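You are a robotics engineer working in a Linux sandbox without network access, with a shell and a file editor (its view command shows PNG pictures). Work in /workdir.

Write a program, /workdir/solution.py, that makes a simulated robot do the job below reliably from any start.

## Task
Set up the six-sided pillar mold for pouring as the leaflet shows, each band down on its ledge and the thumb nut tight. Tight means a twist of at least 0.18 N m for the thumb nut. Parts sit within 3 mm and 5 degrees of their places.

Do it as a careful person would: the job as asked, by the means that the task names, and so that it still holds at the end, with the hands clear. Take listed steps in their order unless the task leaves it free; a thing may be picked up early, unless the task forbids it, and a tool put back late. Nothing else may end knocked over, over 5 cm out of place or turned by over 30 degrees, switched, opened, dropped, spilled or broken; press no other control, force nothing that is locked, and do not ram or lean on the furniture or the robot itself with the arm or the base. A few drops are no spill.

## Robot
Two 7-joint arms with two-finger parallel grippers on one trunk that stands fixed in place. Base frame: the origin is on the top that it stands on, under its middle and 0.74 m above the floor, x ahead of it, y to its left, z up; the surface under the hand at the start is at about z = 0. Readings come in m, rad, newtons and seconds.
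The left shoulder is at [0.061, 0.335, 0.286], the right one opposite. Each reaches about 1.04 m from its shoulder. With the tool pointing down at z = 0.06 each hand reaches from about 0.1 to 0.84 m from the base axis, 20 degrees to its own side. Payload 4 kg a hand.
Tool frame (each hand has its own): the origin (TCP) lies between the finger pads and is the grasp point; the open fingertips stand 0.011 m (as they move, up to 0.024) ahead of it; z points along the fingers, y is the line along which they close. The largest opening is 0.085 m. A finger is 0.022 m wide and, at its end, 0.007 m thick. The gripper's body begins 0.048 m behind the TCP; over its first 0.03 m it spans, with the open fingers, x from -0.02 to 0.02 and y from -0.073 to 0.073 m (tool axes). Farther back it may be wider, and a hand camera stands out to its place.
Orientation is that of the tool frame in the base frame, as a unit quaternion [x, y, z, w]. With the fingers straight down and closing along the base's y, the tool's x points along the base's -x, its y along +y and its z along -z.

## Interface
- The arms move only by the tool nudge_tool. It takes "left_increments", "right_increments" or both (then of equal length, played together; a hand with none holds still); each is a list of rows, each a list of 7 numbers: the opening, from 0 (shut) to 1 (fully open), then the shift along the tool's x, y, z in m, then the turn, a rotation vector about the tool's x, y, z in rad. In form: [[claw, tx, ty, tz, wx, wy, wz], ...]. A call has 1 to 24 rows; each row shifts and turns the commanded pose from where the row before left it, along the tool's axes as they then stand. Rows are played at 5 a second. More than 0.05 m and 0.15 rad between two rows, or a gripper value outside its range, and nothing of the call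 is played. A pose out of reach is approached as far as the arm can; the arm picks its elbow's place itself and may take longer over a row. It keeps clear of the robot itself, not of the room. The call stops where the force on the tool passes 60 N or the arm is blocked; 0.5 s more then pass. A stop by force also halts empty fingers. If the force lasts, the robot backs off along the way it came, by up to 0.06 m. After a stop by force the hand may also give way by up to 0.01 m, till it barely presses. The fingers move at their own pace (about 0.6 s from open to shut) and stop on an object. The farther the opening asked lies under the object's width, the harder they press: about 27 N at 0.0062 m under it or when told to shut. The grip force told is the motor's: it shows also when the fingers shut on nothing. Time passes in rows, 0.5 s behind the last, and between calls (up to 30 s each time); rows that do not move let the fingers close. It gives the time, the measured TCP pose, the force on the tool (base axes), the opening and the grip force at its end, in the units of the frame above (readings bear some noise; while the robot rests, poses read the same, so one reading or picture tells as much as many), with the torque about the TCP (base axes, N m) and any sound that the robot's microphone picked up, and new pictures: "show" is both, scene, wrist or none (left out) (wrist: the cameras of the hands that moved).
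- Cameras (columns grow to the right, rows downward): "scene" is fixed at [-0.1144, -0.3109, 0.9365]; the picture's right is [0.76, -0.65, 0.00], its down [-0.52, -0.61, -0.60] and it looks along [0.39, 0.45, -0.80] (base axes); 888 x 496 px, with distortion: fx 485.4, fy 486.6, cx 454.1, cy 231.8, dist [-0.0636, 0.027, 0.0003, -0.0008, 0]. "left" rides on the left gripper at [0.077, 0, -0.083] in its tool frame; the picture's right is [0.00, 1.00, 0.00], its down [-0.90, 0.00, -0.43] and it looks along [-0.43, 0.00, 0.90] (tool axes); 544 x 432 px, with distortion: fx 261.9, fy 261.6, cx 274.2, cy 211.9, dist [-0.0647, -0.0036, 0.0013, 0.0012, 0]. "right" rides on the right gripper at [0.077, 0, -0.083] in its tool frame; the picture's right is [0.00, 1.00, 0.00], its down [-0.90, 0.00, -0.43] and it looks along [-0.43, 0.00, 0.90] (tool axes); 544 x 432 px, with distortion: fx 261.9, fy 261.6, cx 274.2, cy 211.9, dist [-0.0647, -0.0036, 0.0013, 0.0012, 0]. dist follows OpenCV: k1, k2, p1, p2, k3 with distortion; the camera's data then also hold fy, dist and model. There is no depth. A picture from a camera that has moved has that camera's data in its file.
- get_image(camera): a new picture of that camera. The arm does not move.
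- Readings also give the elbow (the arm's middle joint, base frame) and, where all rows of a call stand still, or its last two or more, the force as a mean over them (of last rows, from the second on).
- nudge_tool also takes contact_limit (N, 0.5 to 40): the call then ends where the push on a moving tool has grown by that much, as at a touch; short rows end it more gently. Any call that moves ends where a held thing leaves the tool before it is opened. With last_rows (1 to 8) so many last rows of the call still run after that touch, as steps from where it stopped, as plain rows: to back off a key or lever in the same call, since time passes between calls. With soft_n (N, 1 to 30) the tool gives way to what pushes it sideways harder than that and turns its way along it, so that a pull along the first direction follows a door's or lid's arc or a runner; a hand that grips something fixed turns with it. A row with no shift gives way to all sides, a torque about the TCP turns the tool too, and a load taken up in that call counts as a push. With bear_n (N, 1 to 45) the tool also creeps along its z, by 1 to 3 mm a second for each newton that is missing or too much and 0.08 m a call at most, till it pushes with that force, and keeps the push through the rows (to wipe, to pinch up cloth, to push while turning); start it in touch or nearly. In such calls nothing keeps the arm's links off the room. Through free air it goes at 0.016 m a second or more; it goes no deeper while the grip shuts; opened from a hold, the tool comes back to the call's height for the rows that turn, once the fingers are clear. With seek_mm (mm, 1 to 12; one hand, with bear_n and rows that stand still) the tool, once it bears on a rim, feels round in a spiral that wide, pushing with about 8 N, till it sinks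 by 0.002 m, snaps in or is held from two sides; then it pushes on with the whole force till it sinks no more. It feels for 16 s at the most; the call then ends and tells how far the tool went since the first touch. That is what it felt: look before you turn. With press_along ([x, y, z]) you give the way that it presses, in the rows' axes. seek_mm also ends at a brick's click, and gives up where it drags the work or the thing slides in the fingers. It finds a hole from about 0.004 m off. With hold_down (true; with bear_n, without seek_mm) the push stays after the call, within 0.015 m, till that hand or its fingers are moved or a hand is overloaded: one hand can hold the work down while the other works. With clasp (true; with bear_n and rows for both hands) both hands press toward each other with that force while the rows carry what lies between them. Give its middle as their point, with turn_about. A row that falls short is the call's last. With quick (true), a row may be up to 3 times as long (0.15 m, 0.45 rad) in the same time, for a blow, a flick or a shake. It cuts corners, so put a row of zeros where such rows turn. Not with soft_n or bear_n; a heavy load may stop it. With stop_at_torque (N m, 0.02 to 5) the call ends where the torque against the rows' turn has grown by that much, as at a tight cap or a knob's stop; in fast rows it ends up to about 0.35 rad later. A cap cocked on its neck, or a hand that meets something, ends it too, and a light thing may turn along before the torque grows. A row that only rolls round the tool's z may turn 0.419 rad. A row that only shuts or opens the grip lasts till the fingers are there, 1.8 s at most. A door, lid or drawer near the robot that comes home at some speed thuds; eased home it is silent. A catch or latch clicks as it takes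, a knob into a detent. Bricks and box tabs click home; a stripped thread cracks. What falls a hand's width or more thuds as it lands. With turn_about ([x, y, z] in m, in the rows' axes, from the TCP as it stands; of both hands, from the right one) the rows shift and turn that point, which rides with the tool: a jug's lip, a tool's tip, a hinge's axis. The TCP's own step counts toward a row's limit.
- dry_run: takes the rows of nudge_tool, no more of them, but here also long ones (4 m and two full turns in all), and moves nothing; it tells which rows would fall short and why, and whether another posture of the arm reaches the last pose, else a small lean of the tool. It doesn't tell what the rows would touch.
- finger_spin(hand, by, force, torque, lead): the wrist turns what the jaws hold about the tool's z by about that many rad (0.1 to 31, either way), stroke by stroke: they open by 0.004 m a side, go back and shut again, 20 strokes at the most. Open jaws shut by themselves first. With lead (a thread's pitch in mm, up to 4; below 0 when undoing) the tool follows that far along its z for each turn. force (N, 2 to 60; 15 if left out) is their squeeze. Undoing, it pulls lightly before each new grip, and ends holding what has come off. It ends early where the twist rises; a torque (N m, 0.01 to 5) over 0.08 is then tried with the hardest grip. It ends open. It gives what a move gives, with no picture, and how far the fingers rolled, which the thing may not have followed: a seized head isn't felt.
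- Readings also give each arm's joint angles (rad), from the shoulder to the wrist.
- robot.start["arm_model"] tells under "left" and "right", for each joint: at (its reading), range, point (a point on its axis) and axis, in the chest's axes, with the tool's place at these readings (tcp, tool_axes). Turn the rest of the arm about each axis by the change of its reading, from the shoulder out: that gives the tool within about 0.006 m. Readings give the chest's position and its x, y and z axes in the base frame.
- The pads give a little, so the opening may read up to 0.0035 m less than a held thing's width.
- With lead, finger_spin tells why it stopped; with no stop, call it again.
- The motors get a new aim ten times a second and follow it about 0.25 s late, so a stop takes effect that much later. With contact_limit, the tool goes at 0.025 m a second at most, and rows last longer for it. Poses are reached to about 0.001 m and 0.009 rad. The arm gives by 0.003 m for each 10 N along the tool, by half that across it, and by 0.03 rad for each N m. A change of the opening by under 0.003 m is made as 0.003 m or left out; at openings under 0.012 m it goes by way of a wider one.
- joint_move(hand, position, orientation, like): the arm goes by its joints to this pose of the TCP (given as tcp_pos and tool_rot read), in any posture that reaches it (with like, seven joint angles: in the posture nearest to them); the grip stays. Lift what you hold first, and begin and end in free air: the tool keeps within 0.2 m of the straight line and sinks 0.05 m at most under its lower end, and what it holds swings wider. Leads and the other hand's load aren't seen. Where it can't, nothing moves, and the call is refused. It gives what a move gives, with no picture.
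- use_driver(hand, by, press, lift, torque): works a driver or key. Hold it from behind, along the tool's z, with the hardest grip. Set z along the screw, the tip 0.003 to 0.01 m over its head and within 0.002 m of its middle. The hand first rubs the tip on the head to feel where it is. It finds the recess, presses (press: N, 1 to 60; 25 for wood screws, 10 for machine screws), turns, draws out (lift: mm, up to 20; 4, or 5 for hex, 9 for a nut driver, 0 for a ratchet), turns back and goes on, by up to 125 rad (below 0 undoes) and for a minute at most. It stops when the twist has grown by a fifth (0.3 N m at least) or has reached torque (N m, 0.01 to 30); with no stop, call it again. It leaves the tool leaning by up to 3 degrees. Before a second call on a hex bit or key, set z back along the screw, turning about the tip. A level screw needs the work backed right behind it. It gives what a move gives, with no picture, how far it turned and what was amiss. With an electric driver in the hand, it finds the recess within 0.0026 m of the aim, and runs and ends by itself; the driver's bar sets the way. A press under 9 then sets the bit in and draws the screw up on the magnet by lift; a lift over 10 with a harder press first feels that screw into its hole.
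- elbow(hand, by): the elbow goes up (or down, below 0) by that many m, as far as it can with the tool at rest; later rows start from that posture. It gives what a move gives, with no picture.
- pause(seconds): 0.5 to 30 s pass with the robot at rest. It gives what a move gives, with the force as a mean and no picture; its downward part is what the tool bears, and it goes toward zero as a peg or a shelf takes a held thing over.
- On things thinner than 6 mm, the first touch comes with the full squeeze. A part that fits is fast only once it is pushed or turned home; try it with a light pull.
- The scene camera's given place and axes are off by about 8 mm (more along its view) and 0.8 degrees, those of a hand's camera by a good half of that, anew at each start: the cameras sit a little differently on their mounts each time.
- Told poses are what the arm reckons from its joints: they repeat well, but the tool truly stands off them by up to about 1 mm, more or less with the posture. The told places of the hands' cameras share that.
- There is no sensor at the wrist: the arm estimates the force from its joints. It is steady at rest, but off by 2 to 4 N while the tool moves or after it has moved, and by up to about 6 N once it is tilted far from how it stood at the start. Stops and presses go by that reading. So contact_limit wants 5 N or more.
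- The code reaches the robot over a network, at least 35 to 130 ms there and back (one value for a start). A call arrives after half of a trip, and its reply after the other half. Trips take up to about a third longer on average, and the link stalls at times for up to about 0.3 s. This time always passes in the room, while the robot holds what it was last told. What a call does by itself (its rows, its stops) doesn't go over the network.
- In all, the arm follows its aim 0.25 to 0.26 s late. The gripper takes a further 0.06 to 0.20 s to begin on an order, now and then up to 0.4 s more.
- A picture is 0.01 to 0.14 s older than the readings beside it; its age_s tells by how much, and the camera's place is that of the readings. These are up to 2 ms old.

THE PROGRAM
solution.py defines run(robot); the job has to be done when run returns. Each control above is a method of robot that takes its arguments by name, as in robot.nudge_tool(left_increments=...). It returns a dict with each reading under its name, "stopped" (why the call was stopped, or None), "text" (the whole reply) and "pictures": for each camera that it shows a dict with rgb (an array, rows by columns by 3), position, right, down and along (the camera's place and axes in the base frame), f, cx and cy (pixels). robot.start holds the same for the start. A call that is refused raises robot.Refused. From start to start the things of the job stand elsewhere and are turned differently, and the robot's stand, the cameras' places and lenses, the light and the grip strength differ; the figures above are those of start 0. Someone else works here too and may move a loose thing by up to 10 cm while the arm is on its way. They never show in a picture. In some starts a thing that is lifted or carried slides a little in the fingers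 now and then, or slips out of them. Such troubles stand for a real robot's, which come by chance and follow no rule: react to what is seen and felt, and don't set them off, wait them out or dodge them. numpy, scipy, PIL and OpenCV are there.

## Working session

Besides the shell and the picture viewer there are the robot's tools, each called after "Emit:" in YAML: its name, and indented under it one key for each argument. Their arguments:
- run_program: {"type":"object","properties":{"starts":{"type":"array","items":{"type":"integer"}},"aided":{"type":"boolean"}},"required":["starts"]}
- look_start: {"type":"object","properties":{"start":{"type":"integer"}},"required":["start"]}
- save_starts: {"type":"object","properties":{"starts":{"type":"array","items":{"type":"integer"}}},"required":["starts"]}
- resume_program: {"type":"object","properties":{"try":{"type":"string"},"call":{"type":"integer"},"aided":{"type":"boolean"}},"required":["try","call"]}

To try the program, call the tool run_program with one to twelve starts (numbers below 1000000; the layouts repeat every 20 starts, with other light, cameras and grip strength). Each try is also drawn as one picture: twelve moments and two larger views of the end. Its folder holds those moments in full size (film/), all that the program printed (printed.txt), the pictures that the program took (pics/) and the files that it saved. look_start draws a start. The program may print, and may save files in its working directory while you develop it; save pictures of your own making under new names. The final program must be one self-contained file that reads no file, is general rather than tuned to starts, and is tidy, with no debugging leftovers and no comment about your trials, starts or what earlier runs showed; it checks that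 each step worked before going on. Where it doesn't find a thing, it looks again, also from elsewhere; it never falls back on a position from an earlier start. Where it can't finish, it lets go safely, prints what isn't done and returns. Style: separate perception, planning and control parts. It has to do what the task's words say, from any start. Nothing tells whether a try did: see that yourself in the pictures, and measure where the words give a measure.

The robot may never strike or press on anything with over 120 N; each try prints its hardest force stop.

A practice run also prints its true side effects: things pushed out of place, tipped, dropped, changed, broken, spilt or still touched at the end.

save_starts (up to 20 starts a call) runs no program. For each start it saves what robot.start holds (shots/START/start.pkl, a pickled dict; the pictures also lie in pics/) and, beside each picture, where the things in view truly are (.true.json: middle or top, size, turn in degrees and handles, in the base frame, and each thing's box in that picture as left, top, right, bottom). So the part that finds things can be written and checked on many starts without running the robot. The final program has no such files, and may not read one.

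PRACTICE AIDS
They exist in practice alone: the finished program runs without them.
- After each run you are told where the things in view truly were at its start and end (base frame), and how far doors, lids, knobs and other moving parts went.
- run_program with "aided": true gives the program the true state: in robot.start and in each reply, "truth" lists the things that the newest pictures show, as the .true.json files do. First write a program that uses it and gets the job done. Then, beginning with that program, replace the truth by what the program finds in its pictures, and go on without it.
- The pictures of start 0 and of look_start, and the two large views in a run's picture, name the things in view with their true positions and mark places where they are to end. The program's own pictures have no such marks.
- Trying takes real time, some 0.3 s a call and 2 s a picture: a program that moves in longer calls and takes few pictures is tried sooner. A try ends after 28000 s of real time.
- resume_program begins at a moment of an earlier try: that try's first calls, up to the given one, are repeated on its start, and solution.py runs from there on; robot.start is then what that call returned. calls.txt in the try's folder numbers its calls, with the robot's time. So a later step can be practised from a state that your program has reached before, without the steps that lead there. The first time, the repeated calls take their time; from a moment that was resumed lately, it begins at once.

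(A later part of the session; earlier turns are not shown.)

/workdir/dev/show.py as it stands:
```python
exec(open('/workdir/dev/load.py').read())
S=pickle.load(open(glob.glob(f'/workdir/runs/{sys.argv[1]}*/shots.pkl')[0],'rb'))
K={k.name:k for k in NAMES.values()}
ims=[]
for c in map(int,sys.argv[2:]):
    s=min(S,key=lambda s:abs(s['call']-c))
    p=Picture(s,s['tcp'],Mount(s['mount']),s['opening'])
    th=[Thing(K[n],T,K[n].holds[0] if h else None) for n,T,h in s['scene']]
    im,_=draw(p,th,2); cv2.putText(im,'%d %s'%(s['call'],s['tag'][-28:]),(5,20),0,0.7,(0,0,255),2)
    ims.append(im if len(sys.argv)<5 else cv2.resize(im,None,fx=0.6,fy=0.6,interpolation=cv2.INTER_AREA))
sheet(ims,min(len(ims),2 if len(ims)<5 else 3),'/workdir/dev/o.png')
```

```bash
cd /workdir; cat > dev/rng.sh <<'E'
#!/bin/sh
awk -F'#' -v a=$2 -v b=$3 '{split($2,x," "); if (x[1]+0>=a && x[1]+0<=b) print}' /workdir/runs/$1*/log.txt | sed 's/array//g' | cut -c1-${4:-170}
E
chmod +x dev/rng.sh; dev/rng.sh 056_start262 165 605 | grep -v 'track foot\|track mold\|track cent\|track thumb\|track narrow\|track wide'; echo; dev/rng.sh 056_start276 890 990
```

```text
   #165 load mold half True agr 0.45 open 0.0027 drift [-0.4  0.3  6.8] [-0.1 -0.   0. ]
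   #166 SOUND heard: thud
   #166 grip 0.0150 -> 0.0149 F 0.1
   #167 grip 0.0000 -> 0.0000 F 35.8
> #167 Test drop late mold half 1 [0.375 0.018 0.205]
   #171 feel left [-0.3  0.8  0.2] F [-0.6  0.6  1.4]
> #172 Setback: the mold half is not in the hand.
   #173 grip 0.0125 -> 0.0127 F 0.0
   #178 found in mold mold half (([0.385, 0.025, 0.084]), 13)
   #178 grasp ('left', 'mold half', ([0.019, 0.011, 0.101]), True, 0.004, ([46.,  8., -0.]), ([0.392, 0.054, 0.143]))
   #182 grip 0.0270 -> 0.0267 F 0.0
   #189 feel left [ 0.   0.  -0.7] F [-0.8 -0.6 -0.4]
   #194 grip 0.0000 -> 0.0027 F 39.9
   #196 load mold half True agr 0.38 open 0.0027 drift [0. 0. 0.] [0. 0. 0.]
   #198 load mold half True agr 0.38 open 0.0027 drift [-0.3  0.2 -0.6] [ 0.  -0.2  0.1]
   #204 feel left [-0.  -0.2  3.8] F [-2.  -0.7  6.2]
   #205 grip 0.0136 -> 0.0140 F 0.1
   #206 set down [ 0.313 -0.137  0.055] 0 [-29.  -6.   0.]
   #214 found mold half 3  [(([ 0.313, -0.138,  0.057]), 0)]
   #214 grasp ('left', 'mold half', ([0.   , 0.022, 0.101]), True, 0.004, ([-150.,    0.,   -0.]), ([ 0.309, -0.131,  0.12 ]))
   #218 grip 0.0270 -> 0.0267 F 0.1
   #225 feel left [-1.   0.6  0.1] F [ 0.3 -0.4 -1. ]
   #230 grip 0.0000 -> 0.0027 F 39.7
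   #232 load mold half True agr 0.50 open 0.0027 drift [0. 0. 0.] [0. 0. 0.]
   #234 load mold half True agr 0.42 open 0.0027 drift [-0.2  0.6 -0.1] [-0.3 -0.2 -0. ]
   #238 feel left [-1.1 -0.7  0. ] F [-1.2  0.8 -1.4]
   #239 load mold half True agr 0.42 open 0.0027 drift [-0.1  0.9  0.1] [-0.5 -0.1 -0.5]
   #244 feel left [ 0.  -0.9 -0.6] F [-0.5 -1.  -0.3]
   #245 feel left [0.6 0.6 0.1] F [ 0.5 -0.5 -0.1]
   #246 feel left [ 0.5 -0.3  4. ] F [-1.9  0.6  6.1]
   #247 grip 0.0136 -> 0.0140 F 0.1
> #252 mold half: [-0.2 -0.4  1.3] mm [-0.1 -0.   0.3]
   #252 grasp ('left', 'mold half', ([0.   , 0.022, 0.101]), True, 0.004, ([72.,  0.,  0.]), ([0.327, 0.449, 0.118]))
   #255 grip 0.0270 -> 0.0267 F 0.0
   #262 feel left [-0.1  0.6  0.1] F [-0.1 -1.   0. ]
   #267 grip 0.0000 -> 0.0027 F 39.6
   #268 nudge_tool stopped: stopped in row 3 (left hand): the held thing left the tool; the commanded pose is now the measured one [ 0.  -0.7 -0.7]
> #269 Setback: the mold half is not in the hand.
   #270 grip 0.0125 -> 0.0127 F 0.2
   #275 found in mold mold half None
   #285 found mold half 4  [(([0.331, 0.447, 0.055]), 0)]
   #291 found mold half 3  [(([0.332, 0.447, 0.055]), 0)]
   #291 grasp ('left', 'mold half', ([0.   , 0.022, 0.101]), True, 0.004, ([71.,  0.,  0.]), ([0.325, 0.449, 0.118]))
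   #294 grip 0.0270 -> 0.0273 F 0.2
   #301 feel left [ 0.4 -0.3  0. ] F [ 1.4 -1.5  1.7]
   #302 grip 0.0000 -> 0.0027 F 40.0
   #303 nudge_tool stopped: stopped in row 2 (left hand): the held thing left the tool; the commanded pose is now the measured one [-1.   0.3  2. ]
> #304 Setback: the mold half is not in the hand.
   #305 grip 0.0125 -> 0.0127 F 0.1
   #310 found in mold mold half None
   #320 found mold half 4  [(([0.331, 0.446, 0.055]), 0)]
   #326 found mold half 3  [(([0.331, 0.446, 0.055]), 0)]
   #326 grasp ('left', 'mold half', ([0.   , 0.022, 0.101]), True, 0.004, ([71.,  0.,  0.]), ([0.324, 0.449, 0.118]))
   #329 grip 0.0270 -> 0.0273 F 0.1
   #336 feel left [ 0.8  0.4 -0.9] F [-1.2 -0.7  1.2]
   #341 grip 0.0000 -> 0.0027 F 40.1
   #343 load mold half True agr 0.50 open 0.0027 drift [0. 0. 0.] [0. 0. 0.]
   #344 SOUND heard: thud
   #344 nudge_tool stopped: stopped in row 24 (left hand): the held thing left the tool; the commanded pose is now the measured one [-1.  -0.3 -0.6]
> #344 Setback: the left hand was stopped: stopped in row 24 (left hand): the held thing left the tool; the commanded pose is now the measured one.
> #345 Setback: the mold half is not in the hand.
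   #346 grip 0.0125 -> 0.0127 F 0.0
   #350 found in mold mold half None
   #358 found mold half 4  [(([0.437, 0.193, 0.013]), 93)]
   #364 found mold half 3  [(([0.437, 0.192, 0.013]), 93)]
   #364 grasp ('left', 'mold half', ([0.   , 0.003, 0.062]), False, 0.004, ([30., 16.,  0.]), ([0.446, 0.198, 0.035]))
   #368 grip 0.0838 -> 0.0848 F 0.0
   #375 feel left [-0.   0.4 -0.7] F [-1.   0.2  0.3]
   #379 grip 0.0000 -> 0.0599 F 44.8
   #381 load mold half True agr 0.51 open 0.0599 drift [0. 0. 0.] [0. 0. 0.]
   #383 joints left [ 1.033  1.183 -0.127  2.457  3.058  1.822 -3.058]
   #384 load mold half True agr 0.34 open 0.0599 drift [-0.4  0.   0.3] [ 0.2 -0.1 -0.1]
   #389 feel left [-1.7 -1.3 11.3] F [-0.5  2.1 -1. ]
> #389 Setback: the mold half met something above the table.
   #392 SOUND heard: thud
   #392 joint_move stopped: stopped (left hand): the held thing left the tool; the commanded pose is now the measured one [-0.9 -0.8 -0.5]
   #392 posture left [ 0.316  0.384 -0.888  2.372  2.574  1.004 -2.443] [ 0.412 -0.09   0.344]
   #393 posture left [ 0.03  -0.012 -0.422  2.077  1.819  0.806 -1.728] [0.586 0.312 0.504]
   #394 posture left [-0.035 -0.25  -0.026  1.899  1.356  0.691 -1.29 ] [0.502 0.524 0.609]
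> #397 Setback: the mold half is not in the hand.
   #398 grip 0.0125 -> 0.0127 F 0.1
   #402 found in mold mold half None
   #411 found mold half 4  [(([0.471, 0.109, 0.077]), 56)]
   #418 found mold half 3  []
   #448 found mold half 14  [(([0.042, 0.028, 0.058]), 32), (([0.744, 0.358, 0.049]), 62)]
   #479 found mold half 14  [(([0.755, 0.369, 0.013]), 93)]
   #509 found mold half 14  [(([ 0.498, -0.015,  0.013]), 93), (([0.713, 0.042, 0.033]), 72)]
   #516 found mold half 3  [(([ 0.498, -0.015,  0.013]), 93)]
   #516 grasp ('left', 'mold half', ([-0.021,  0.008,  0.006]), False, 0.001, ([-90.,   0.,  30.]), ([ 0.466, -0.063,  0.037]))
   #521 grip 0.0110 -> 0.0111 F 0.1
   #528 feel left [ 0.3 -0.8 -0.5] F [-2.1 -0.1  1.3]
   #533 grip 0.0000 -> 0.0076 F 44.7
   #534 grip 0.0110 -> 0.0108 F 0.1
> #534 Setback: the mold half is not between the fingers as it should be.
   #535 grip 0.0125 -> 0.0108 F 0.1
   #540 found in mold mold half None
   #549 found mold half 4  [(([ 0.49 , -0.023,  0.013]), 93)]
   #555 found mold half 3  [(([ 0.49 , -0.023,  0.013]), 93)]
   #555 grasp ('left', 'mold half', ([-0.021,  0.008,  0.006]), False, 0.001, ([-87.,  12.,  30.]), ([ 0.461, -0.076,  0.036]))
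   #558 grip 0.0110 -> 0.0105 F 0.1
   #564 feel left [ 0.1  0.5 -0.2] F [-1.5 -0.6 -0.8]
   #569 grip 0.0000 -> 0.0076 F 44.8
   #570 grip 0.0110 -> 0.0108 F 0.1
> #570 Setback: the mold half is not between the fingers as it should be.
   #571 grip 0.0125 -> 0.0108 F 0.0
   #576 found in mold mold half None
   #585 found mold half 4  [(([ 0.494, -0.024,  0.013]), 93)]
   #591 found mold half 3  [(([ 0.494, -0.024,  0.013]), 93)]
   #591 grasp ('left', 'mold half', ([-0.021,  0.008,  0.006]), False, 0.001, ([-84.,   0.,  30.]), ([ 0.468, -0.075,  0.037]))
   #594 grip 0.0110 -> 0.0105 F 0.1
   #601 feel left [ 0.2 -0.4  0.1] F [-1.1 -0.5  1.9]
   #602 grip 0.0000 -> 0.0076 F 45.1
   #603 grip 0.0110 -> 0.0108 F 0.0
> #603 Setback: the mold half is not between the fingers as it should be.
   #604 grip 0.0125 -> 0.0108 F 0.0

   #890 grip 0.0000 -> 0.0276 F 34.2
   #892 load thumb nut True agr 0.69 open 0.0276 drift [0. 0. 0.] [0. 0. 0.]
   #895 grip 0.0000 -> 0.0000 F 27.2
> #895 Test drop thumb nut 10 13 [0.348 0.003 0.191]
> #895 Setback: test drop.
> #896 Setback: the thumb nut is not in the hand.
   #897 grip 0.0125 -> 0.0127 F 0.1
   #902 track foot True [348.7   4.1] -29.2 agr 0.70
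   #902 found in mold thumb nut None
   #910 found thumb nut 4  []
   #940 found thumb nut 14  []
   #970 found thumb nut 14  []
```

```bash
cd /workdir; export OMP_NUM_THREADS=1; python dev/show.py 056_start262 510 520 525 560; cp dev/o.png dev/o1.png; python dev/show.py 056_start276 900 902 906 908
```

```text
(no output)
```

View /workdir/dev/o1.png

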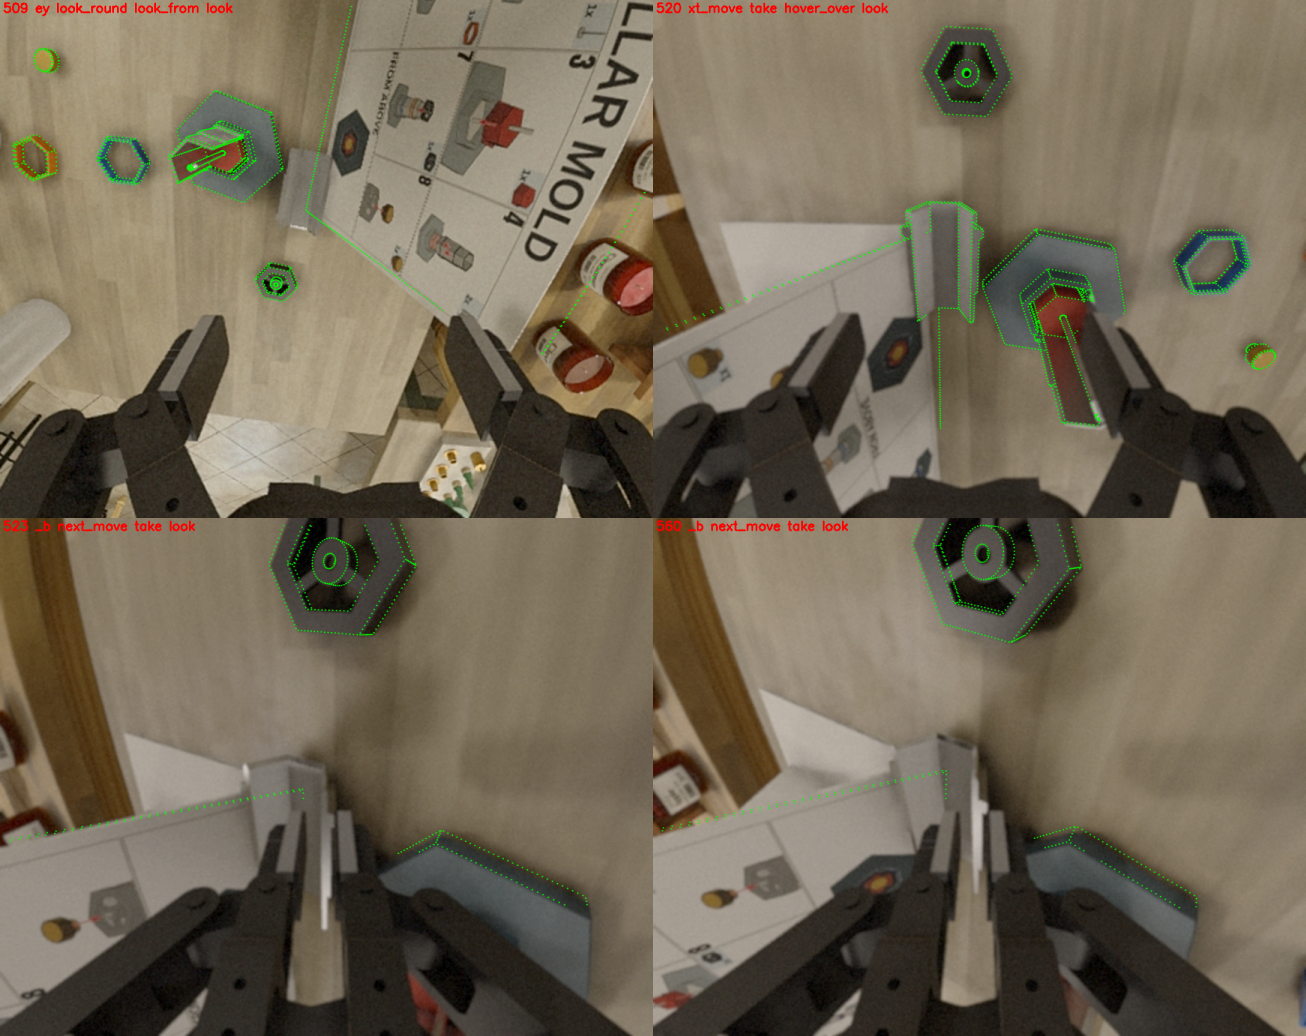

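View /workdir/dev/o.png

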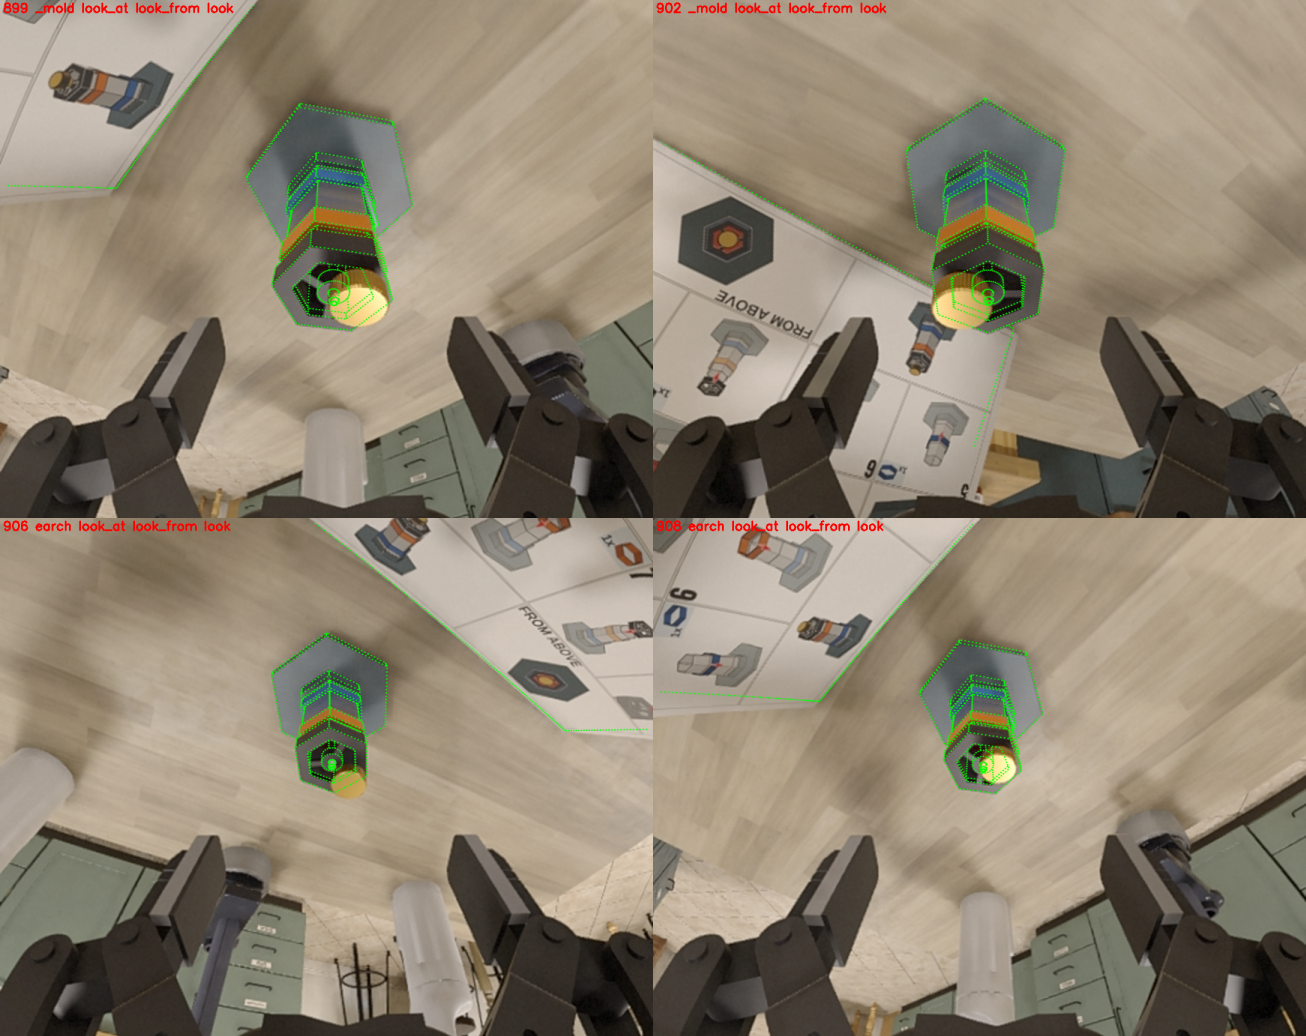

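```bash
cd /workdir; ls; ls dev; wc -l src/*.py; cat mk.sh; cat dev/cfg.py
```

```text
dev
mk.sh
pics
runs
shots
solution.py
src
src_v1
start0
tab.py
view
an2.py
cal1.py
cal_100.pkl
cal_101.pkl
cal_102.pkl
cal_103.pkl
cal_104.pkl
cal_105.pkl
cal_106.pkl
cal_107.pkl
cal_108.pkl
cal_109.pkl
cal_110.pkl
cal_111.pkl
cal_112.pkl
cal_113.pkl
cal_114.pkl
cal_115.pkl
cal_116.pkl
cal_117.pkl
cal_118.pkl
cal_119.pkl
cfg.py
close.pkl
closeset.py
cmp.py
collect.py
collect2.py
crops.py
d1.txt
d2.txt
dims1.py
dims2.py
dims3.py
dims4.py
drops.py
ed.py
est.pkl
exp1.py
exp2.py
exp3.py
exp4.py
exp5.py
exp6.py
exp7.py
exp8.py
handchk.py
layouts.pkl
lib0.py
load.py
mast.py
mkmold.py
mold.pkl
moldlib.py
nutcrops.py
o.png
o1.png
o2.png
old
resume.py
rng.sh
shapes0.py
sheet.py
show.py
sum.sh
sur.py
t1.py
t10.py
t11.py
t12.py
t13.py
t14.py
t15.py
t16.out
t16.py
t17.py
t18.out
t18.py
t19.py
t2.py
t20.py
t21.py
t22.out
t22.py
t23.py
t24.py
t25.out
t25.py
t26.py
t27.py
t28.py
t29.py
t3.py
t30.py
t31.py
t32.py
t33.py
t34.py
t35.py
t4.py
t40.py
t41.py
t42.py
t43.py
t44.py
t45.py
t46.py
t47.py
t5.py
t50.py
t51.py
t52.py
t53.py
t6.py
t7.py
t8.py
t9.py
tail.py
tr.py
vis0.py
x_start201
x_start202
z.py
    19 src/00_head.py
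   249 src/10_geom.py
   263 src/20_models.py
   372 src/30_perception.py
   330 src/35_scene.py
   501 src/40_planning.py
   656 src/50_control.py
  2390 total
#!/bin/sh
cd /workdir; cat src/*.py > solution.py; [ "$1" = final ] || cat dev/cfg.py dev/tail.py >> solution.py; python -m pyflakes solution.py 2>/dev/null; python -c "import ast;ast.parse(open('solution.py').read())"; wc -l solution.py
_DROPS = {0: 0.25, 1: 0.25, 2: 0.1, 3: 0.1, 4: 0.25, 5: 0.25, 6: 0.3, 7: 0.3}; _LATE = {0: 0.15, 1: 0.15, 2: 0.5, 3: 0.7, 4: 0.2, 5: 0.2, 6: 0.3, 7: 0.3}; _UNTIL = 9; _SEED = 0; _STATE = None
```

```bash
cd /workdir; cat src/35_scene.py
```

```text
def nearby(point, radius):
    return point[:2] - radius, point[:2] + radius


def within(point, area):
    return np.all((area[0] < point[:2]) & (point[:2] < area[1]))


def is_among(thing, others):
    return any(other.kind is thing.kind and norm(other.middle - thing.middle) < 0.009 for other in others)


def tries_for(kind):
    """How many places have to be tried for a kind: a half shows little from above."""
    return 16 if kind is HALF else 6


class Scene:
    """What is known of the table: the leaflet, the foot, the parts built into it and the loose ones."""

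    TABLE = ((-0.08, -0.62), (0.96, 0.62))

    def __init__(self):
        self.mounts = {"left": Mount(), "right": Mount()}
        self.calibrated = False
        self.leaflet = self.foot = None
        self.foot_yaw = 0.0
        self.built = []     # their poses are in the foot's frame
        self.loose = []

    @property
    def mold(self):
        return [self.foot] + [Thing(part.kind, self.foot.T @ part.T) for part in self.built] if self.foot else []

    @property
    def screens(self):
        return [self.leaflet] if self.leaflet else []

    @property
    def things(self):
        return self.screens + self.mold + self.loose

    @property
    def pin_tip(self):
        """In the foot's frame."""
        return apply(self.built[0].T, (0, 0, 0.128))

    def is_on_foot(self, thing):
        return within(thing.middle, nearby(self.foot.middle, 0.04))

    def loose_of(self, kind):
        """The loose parts of a kind; if one has fallen into the mold, that one comes first."""
        things = [thing for thing in self.loose if thing.kind is kind]
        return [*filter(self.is_on_foot, things)] or things

    @contextmanager
    def supposing(self, gone, added):
        """For a while, some loose parts are taken to be gone and others to be there."""
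        loose, self.loose = self.loose, [thing for thing in self.loose if thing not in gone] + added
        try:
            yield
        finally:
            self.loose = loose

    def others(self, thing):
        """Whatever is near enough to hide some of a thing."""
        return [other for other in self.things if other is not thing
                and (other is self.leaflet or norm(other.middle - thing.middle) < 0.17)]

    def fit(self, pictures, thing, span):
        """Fits a thing on the table to the pictures, moving it by up to span (mm). Returns its sightings."""
        others = self.others(thing)
        size = norm(np.ptp(thing.kind.solid.triangles, axis=(0, 1))[:2])
        freedom = Freedom(thing, (span, span, 0, 0, 0, 10), shift(*thing.middle))
        step = max(1.0, span / 6)
        counts = (round(span / step),) * 2 + (0, 0, 0, 4)
        freedom.sweep(sight(pictures, thing, others), (step, step, 0, 0, 0, step * 2 * MM / size / DEG), counts)
        sightings = sight(pictures, thing, others)
        refine(sightings, [freedom])
        return sightings

    def likeness(self, pictures, thing):
        """How well the colour at a thing's place fits it, from 0 to 1."""
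        others = self.others(thing)
        tints = [tint for tint in (picture.tint(thing, others) for picture in pictures) if tint is not None]
        if not tints:
            return 0.0
        leeway = 0.08 + 0.45 * norm(thing.kind.tints[0][:2])
        off = (np.median(tints, axis=0) - thing.kind.tints) / (leeway, leeway, 0.7)
        return 1 / (1 + (norm(off).min() / 1.3) ** 4)

    def weigh(self, pictures, thing, span):
        """Fits a thing, and tells how well its outline and its colour show: enough from 1 on."""
        sightings = self.fit(pictures, thing, span)
        return agreement(sightings) / thing.clarity * self.likeness([s.picture for s in sightings], thing)

    def overlaps(self, thing):
        points = apply(thing.T, thing.kind.solid.sample(0.01)[0])
        return any(norm((other.middle - thing.middle)[:2]) < 0.026
                   or any(np.mean(block.distance(points) < -3 * MM) > 0.1 for block in other.blocks)
                   for other in self.others(thing))

    def best_of(self, pictures, kind, places, span=4.0, least=1.0):
        """The thing at the place where the pictures show it best, or None."""
        def rated(poses):
            things = [thing for thing in (Thing(kind, T) for T in poses) if not self.overlaps(thing)]
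            return [(-self.weigh(pictures, thing, span) * (not self.overlaps(thing)), thing) for thing in things]

        options = sorted(rated(places), key=cost_of)
        options += rated(thing.T @ turn(yaw) for _, thing in options[:2] for yaw in kind.mistakes)
        return min(options + [(-least, None)], key=cost_of)[1]

    def find_leaflet(self, pictures):
        places = TopView(pictures, self.TABLE, 0.008).places_of_leaflet(3)
        self.leaflet = self.best_of(pictures, LEAFLET, places, 24)

    def forget_foot(self):
        if self.foot:
            self.foot_yaw, self.foot = yaw_of(self.foot.T), None

    def find_foot(self, pictures):
        """Finds the foot anew; what is built into it keeps about the turn that it had."""
        self.forget_foot()
        for T in TopView(pictures, self.TABLE, 0.005, self.screens).places_of(FOOT, np.eye(4), 3):
            clearest = sorted(pictures, key=lambda picture: -Sighting(picture, Thing(FOOT, T)).weights.sum())
            for picture in clearest[:4]:
                self.foot = self.foot or self.best_of([picture], FOOT, [T], 12)
        if self.foot:
            self.foot.T = self.foot.T @ turn(SIXTH * round((self.foot_yaw - yaw_of(self.foot.T)) / SIXTH))

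    def calibrate(self, pictures):
        """Finds how the cameras sit on the hands, from how the foot and the parts show in many pictures."""
        usable = []
        for picture in pictures:
            seen = Thing(FOOT, self.foot.T)
            sightings = sight([picture], seen, self.screens)
            Freedom(seen, np.ones(6)).sweep(sightings, (1.5, 1.5, 0, 0, 0, 2), (13, 13, 0, 0, 0, 1))
            if agreement(sightings) > FOOT.clarity:
                picture.T = shift(*self.foot.T[:3, 3] - seen.T[:3, 3]) @ picture.T
                usable.append(picture)
        self.adjust(usable, [self.foot], (3, 3, 2.5, 2))
        self.adjust(usable, [self.foot])
        self.calibrated = True

    def adjust(self, pictures, things, radii=(2, 1.5, 1.5)):
        """Fits things, the cameras' mounts and the pictures' poses all together."""
        freedoms = [Freedom(thing, (20, 20, 0, 0, 0, 10)) for thing in things] + [wobble(p) for p in pictures]
        freedoms += [Freedom(mount, (4, 4, 6, 0.5, 0.5, 0.5), CAMERA_MOUNT, CAMERA_MOUNT)
                     for mount in self.mounts.values()]
        refine([s for thing in things for s in sight(pictures, thing, self.others(thing))], freedoms, radii)

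    def find_standing(self, pictures, kinds):
        """Adds a loose part of each kind that stands upright on the table, the clearest kinds first."""
        view = TopView(pictures, self.TABLE, 0.002, self.screens)
        for kind in sorted(kinds, key=lambda kind: -kind.clarity):
            thing = self.best_of(pictures, kind, view.places_of(kind, np.eye(4), tries_for(kind)))
            self.loose += [thing] if thing else []

    def lean(self, pictures, thing):
        """Fits a part that may lean on something in any way. Returns its sightings."""
        others, random = self.others(thing), np.random.default_rng(0)
        for width, scale in ((3.0, 1.0), (3.0, 0.8), (2.0, 0.6), (1.2, 0.3), (0.6, 0.15)):
            sightings = sight([picture.blurred(width) for picture in pictures], thing, others)
            for pivot in [*apply(thing.T, random.choice(thing.kind.solid.corners, 2)), thing.middle]:
                freedom = Freedom(thing, scale * np.array([4, 4, 4, 9, 9, 6]), shift(*pivot))
                freedom.climb(sightings, random.normal(size=(250, 6)) * random.uniform(0.1, 1, (250, 6)))
        if thing.kind.reversible and thing.T[2, 2] < 0:
            thing.T = thing.T @ pose(2 * thing.kind.solid.middle, (np.pi, 0, 0))
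        sightings = sight(pictures, thing, others)
        refine(sightings, [Freedom(thing, (2, 2, 2, 3, 3, 3), shift(*thing.middle))])
        return sightings

    def places_of_fallen(self, pictures, kind, area):
        """Where a fallen part may have come to rest: on the table, on the foot, or on the mold's axis."""
        view = TopView(pictures, area, max(0.002, kind.solid.size / 45), self.screens)
        upright, *lying = kind.rests
        places = view.places_of(kind, upright, tries_for(kind))
        places += [T for rest in lying for T in view.places_of(kind, rest, 3)]
        places += [T for prop in kind.props for T in view.places_of(kind, prop, 1)]
        if within(self.foot.middle, area):
            places += [T for height in (0.013, 0.028) for T in view.places_of(kind, shift(z=height), 2)]
            places += [self.foot.T @ shift(z=height) for height in np.arange(0.017, kind.entry + 0.003, 0.0125)]
        return places

    def find_fallen(self, pictures, kind, area):
        """What may be a part of this kind that stands, lies or leans in any way, the likeliest first."""
        pictures = [picture.without(self.things) for picture in pictures]

        def rated(T, leaning=False):
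            thing = Thing(kind, T)
            sightings = self.lean(pictures, thing) if leaning else self.fit(pictures, thing, 4)
            likeness = self.likeness(pictures, thing)
            blur = 0.1 + np.mean([picture.unexplained(thing, self.others(thing)) for picture in pictures])
            return -evidence(sightings) * likeness / blur / (1 + 0.15 * leaning), thing, agreement(sightings) * likeness

        options = sorted(map(rated, self.places_of_fallen(pictures, kind, area)), key=cost_of)
        options += [rated(shift(*thing.middle) @ turn(np.pi) @ shift(*-thing.middle) @ thing.T)
                    for _, thing, _ in options[:2]]
        options += [rated(thing.T, leaning=True) for _, thing, _ in sorted(options, key=cost_of)[:6]]
        options += [rated(thing.T @ turn(yaw), leaning=lean_of(thing.T) > DEG)
                    for _, thing, _ in sorted(options, key=cost_of)[:1] for yaw in kind.mistakes]
        found = []
        for _, thing, merit in sorted(options, key=cost_of):
            if merit > FAINT and all(norm(thing.middle - other.middle) > 0.05 for other in found):
                found.append(thing)
        return found

    def drop_strays(self, pictures, area):
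        """Takes the loose parts in an area that no longer show at their places off the list."""
        self.loose = [thing for thing in self.loose
                      if not within(thing.middle, area) or self.still_there(pictures, thing, 1.0)]

    def track(self, pictures, thing):
        """Updates the pose of a thing whose outline still shows at its place. Returns whether it does."""
        before = thing.T
        options = [(-1.15 * thing.clarity, before)]
        for yaw in (0.0, *thing.kind.mistakes):
            thing.T = before @ turn(yaw)
            merit = agreement(self.fit(pictures, thing, 6))
            options.append((-merit + 0.05 * bool(yaw), thing.T))
        thing.T = min(options, key=cost_of)[1]
        return thing.T is not before

    def still_there(self, pictures, thing, margin):
        """Whether a thing's outline shows at its place, by a margin over the least that would do."""
        before = thing.T
        merit = agreement(self.fit(pictures, thing, 3))
        thing.T = before
        return merit >= margin * thing.clarity

    def look_for(self, pictures, thing):
        """Updates the pose of a loose part that shows at its place, or clearly near it. Returns whether it does."""
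        if not self.still_there(pictures, thing, 1.5):
            with self.supposing([thing], []):
                bare = [picture.without(self.things) for picture in pictures]
                view = TopView(bare, nearby(thing.middle, 0.16), 0.002, self.screens)
                rest = shift(*-(thing.middle if quarter_turns(thing.T) else thing.T[:3, 3])[:2]) @ thing.T
                moved = self.best_of(bare, thing.kind, view.places_of(thing.kind, rest, tries_for(thing.kind)),
                                     least=1.25)
            if moved:
                thing.T = moved.T
                return True
        return self.track(pictures, thing)

    def check_round(self, picture, thing):
        """Follows the loose parts near a thing that are no longer where they were."""
        for other in self.loose:
            if other is not thing and norm(other.middle - thing.middle) < 0.25:
                if not self.still_there([picture], other, 1.0):
                    self.look_for([picture], other)

    def track_load(self, picture, load):
        """Updates how a part sits between the fingers, if it still shows there."""
        before, pivot = load.T, shift(z=fingertip(load.hold.width) - PAD_DEPTH)
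        refine(sight([picture], load), [Freedom(load, (2, 0.5, 1, 0.7, 4, 1.5), pivot)])
        for _ in range(3):
            steady, merit = load.T, agreement(sight([picture], load))
            freedom = Freedom(load, np.ones(6), pivot)
            freedom.sweep(sight([picture], load), (1, 0, 1.5, 0, 1.5, 0), (6, 0, 8, 0, 12, 0))
            freedom.sweep(sight([picture], load), (0.3, 0.3, 0.5, 0, 0.4, 0), (2, 2, 2, 0, 2, 0))
            refine(sight([picture], load), [Freedom(load, (4, 0.5, 6, 0.7, 6, 3), pivot)], (2.5,) * 3 + (1.5,) * 4)
            if agreement(sight([picture], load)) < merit + 0.045 + 0.005 * gap(steady, load.T)[1] / DEG:
                load.T = steady
                break
        if agreement(sight([picture], load)) < 0.8 * load.kind.clarity:
            load.T = before
        return load.T is not before

    def account(self, pictures, parts):
        """The evidence that the mold is made up of just these parts."""
        return sum(evidence(sight(pictures, part, parts + self.screens)) for part in parts)

    def half_at(self, sixth):
        return Thing(HALF, self.foot.T @ shift(z=HALF.seat) @ turn(sixth * SIXTH))

    def halves_in_foot(self, pictures):
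        """None, one or both halves, whichever accounts best for the mold's edges; in doubt, those built in."""
        mold, options = self.mold, []
        for sixths in [()] + [(k,) for k in range(6)] + [(k, k + 3) for k in range(3)]:
            halves = [*map(self.half_at, sixths)]
            parts = [part for part in mold if part.kind is not HALF] + halves
            trust = 50 * sum(is_among(half, mold) for half in halves)
            for half in halves:
                sightings, freedom = sight(pictures, half, parts + self.screens), Freedom(half, np.full(6, 2), half.T)
                freedom.sweep(sightings, (0, 0, 1.5, 1, 1, 0), (0, 0, 2, 5, 1, 0))
                refine(sightings, [freedom])
            options.append((-trust - self.account(pictures, parts), halves))
        return min(options, key=cost_of)[1]

    def halves_askew(self, pictures):
        """For each side of the foot, the best fit of a half that stands on its rim or leans on the pin."""
        bare = [picture.without(self.things) for picture in pictures]
        for half in map(self.half_at, range(6)):
            half.T = shift(z=0.01) @ half.T
            sightings = sight([picture.blurred(1.5) for picture in bare], half, self.others(half))
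            Freedom(half, np.ones(6), half.T).sweep(sightings, (0, 3, 4, 2, 2, 0), (0, 1, 3, 8, 3, 0))
            if agreement(self.lean(bare, half)) > FAINT:
                yield half

    def check_halves(self, pictures):
        """Whether the halves that were built in still show. If not, they and all later parts count no longer."""
        seen = self.halves_in_foot(pictures)
        gone = [part for part, thing in zip(self.built, self.mold[1:])
                if part.kind is HALF and not is_among(thing, seen)]
        if gone:
            self.built = [part for part in self.built if part.kind in (PIN, SEAL, HALF) and part not in gone]
        return not gone

    def find_on_mold(self, pictures, kind, seat):
        """A part on the mold's axis, at its seat or above it, as the pictures show it best; or None."""
        others, options = self.others(self.foot) + [self.foot], []
        for rise in np.arange(0, kind.entry - kind.seat + 0.005, 0.008):
            part = Thing(kind, self.foot.T @ shift(z=rise) @ seat)
            freedom = Freedom(part, (1, 1, 5, 2, 2, 4), shift(*part.T[:3, 3]))
            freedom.sweep(sight(pictures, part, others), (0, 0, 1, 0, 0, 3), (0, 0, 4, 0, 0, 2))
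            refine(sight(pictures, part, others), [freedom])
            options.append((-agreement(sight(pictures, part, others)), part))
        cost, part = min(options, key=cost_of)
        return part if -cost > CLEAR or -cost * self.likeness(pictures, part) > FAINT else None

    def find_fallen_in(self, pictures, kind):
        """A part that shows in the mold and is not yet known to be there, or None."""
        if kind is not HALF:
            return self.find_on_mold(pictures, kind, shift(z=kind.seat))
        options = [(-self.account(pictures, self.mold + [half]), half) for half in self.halves_in_foot(pictures)]
        options += [(30 - self.account(pictures, self.mold + [half]), half) for half in self.halves_askew(pictures)]
        unknown = [(cost, half) for cost, half in options if not is_among(half, self.things)]
        return min(unknown + [(-self.account(pictures, self.mold), None)], key=cost_of)[1]
```

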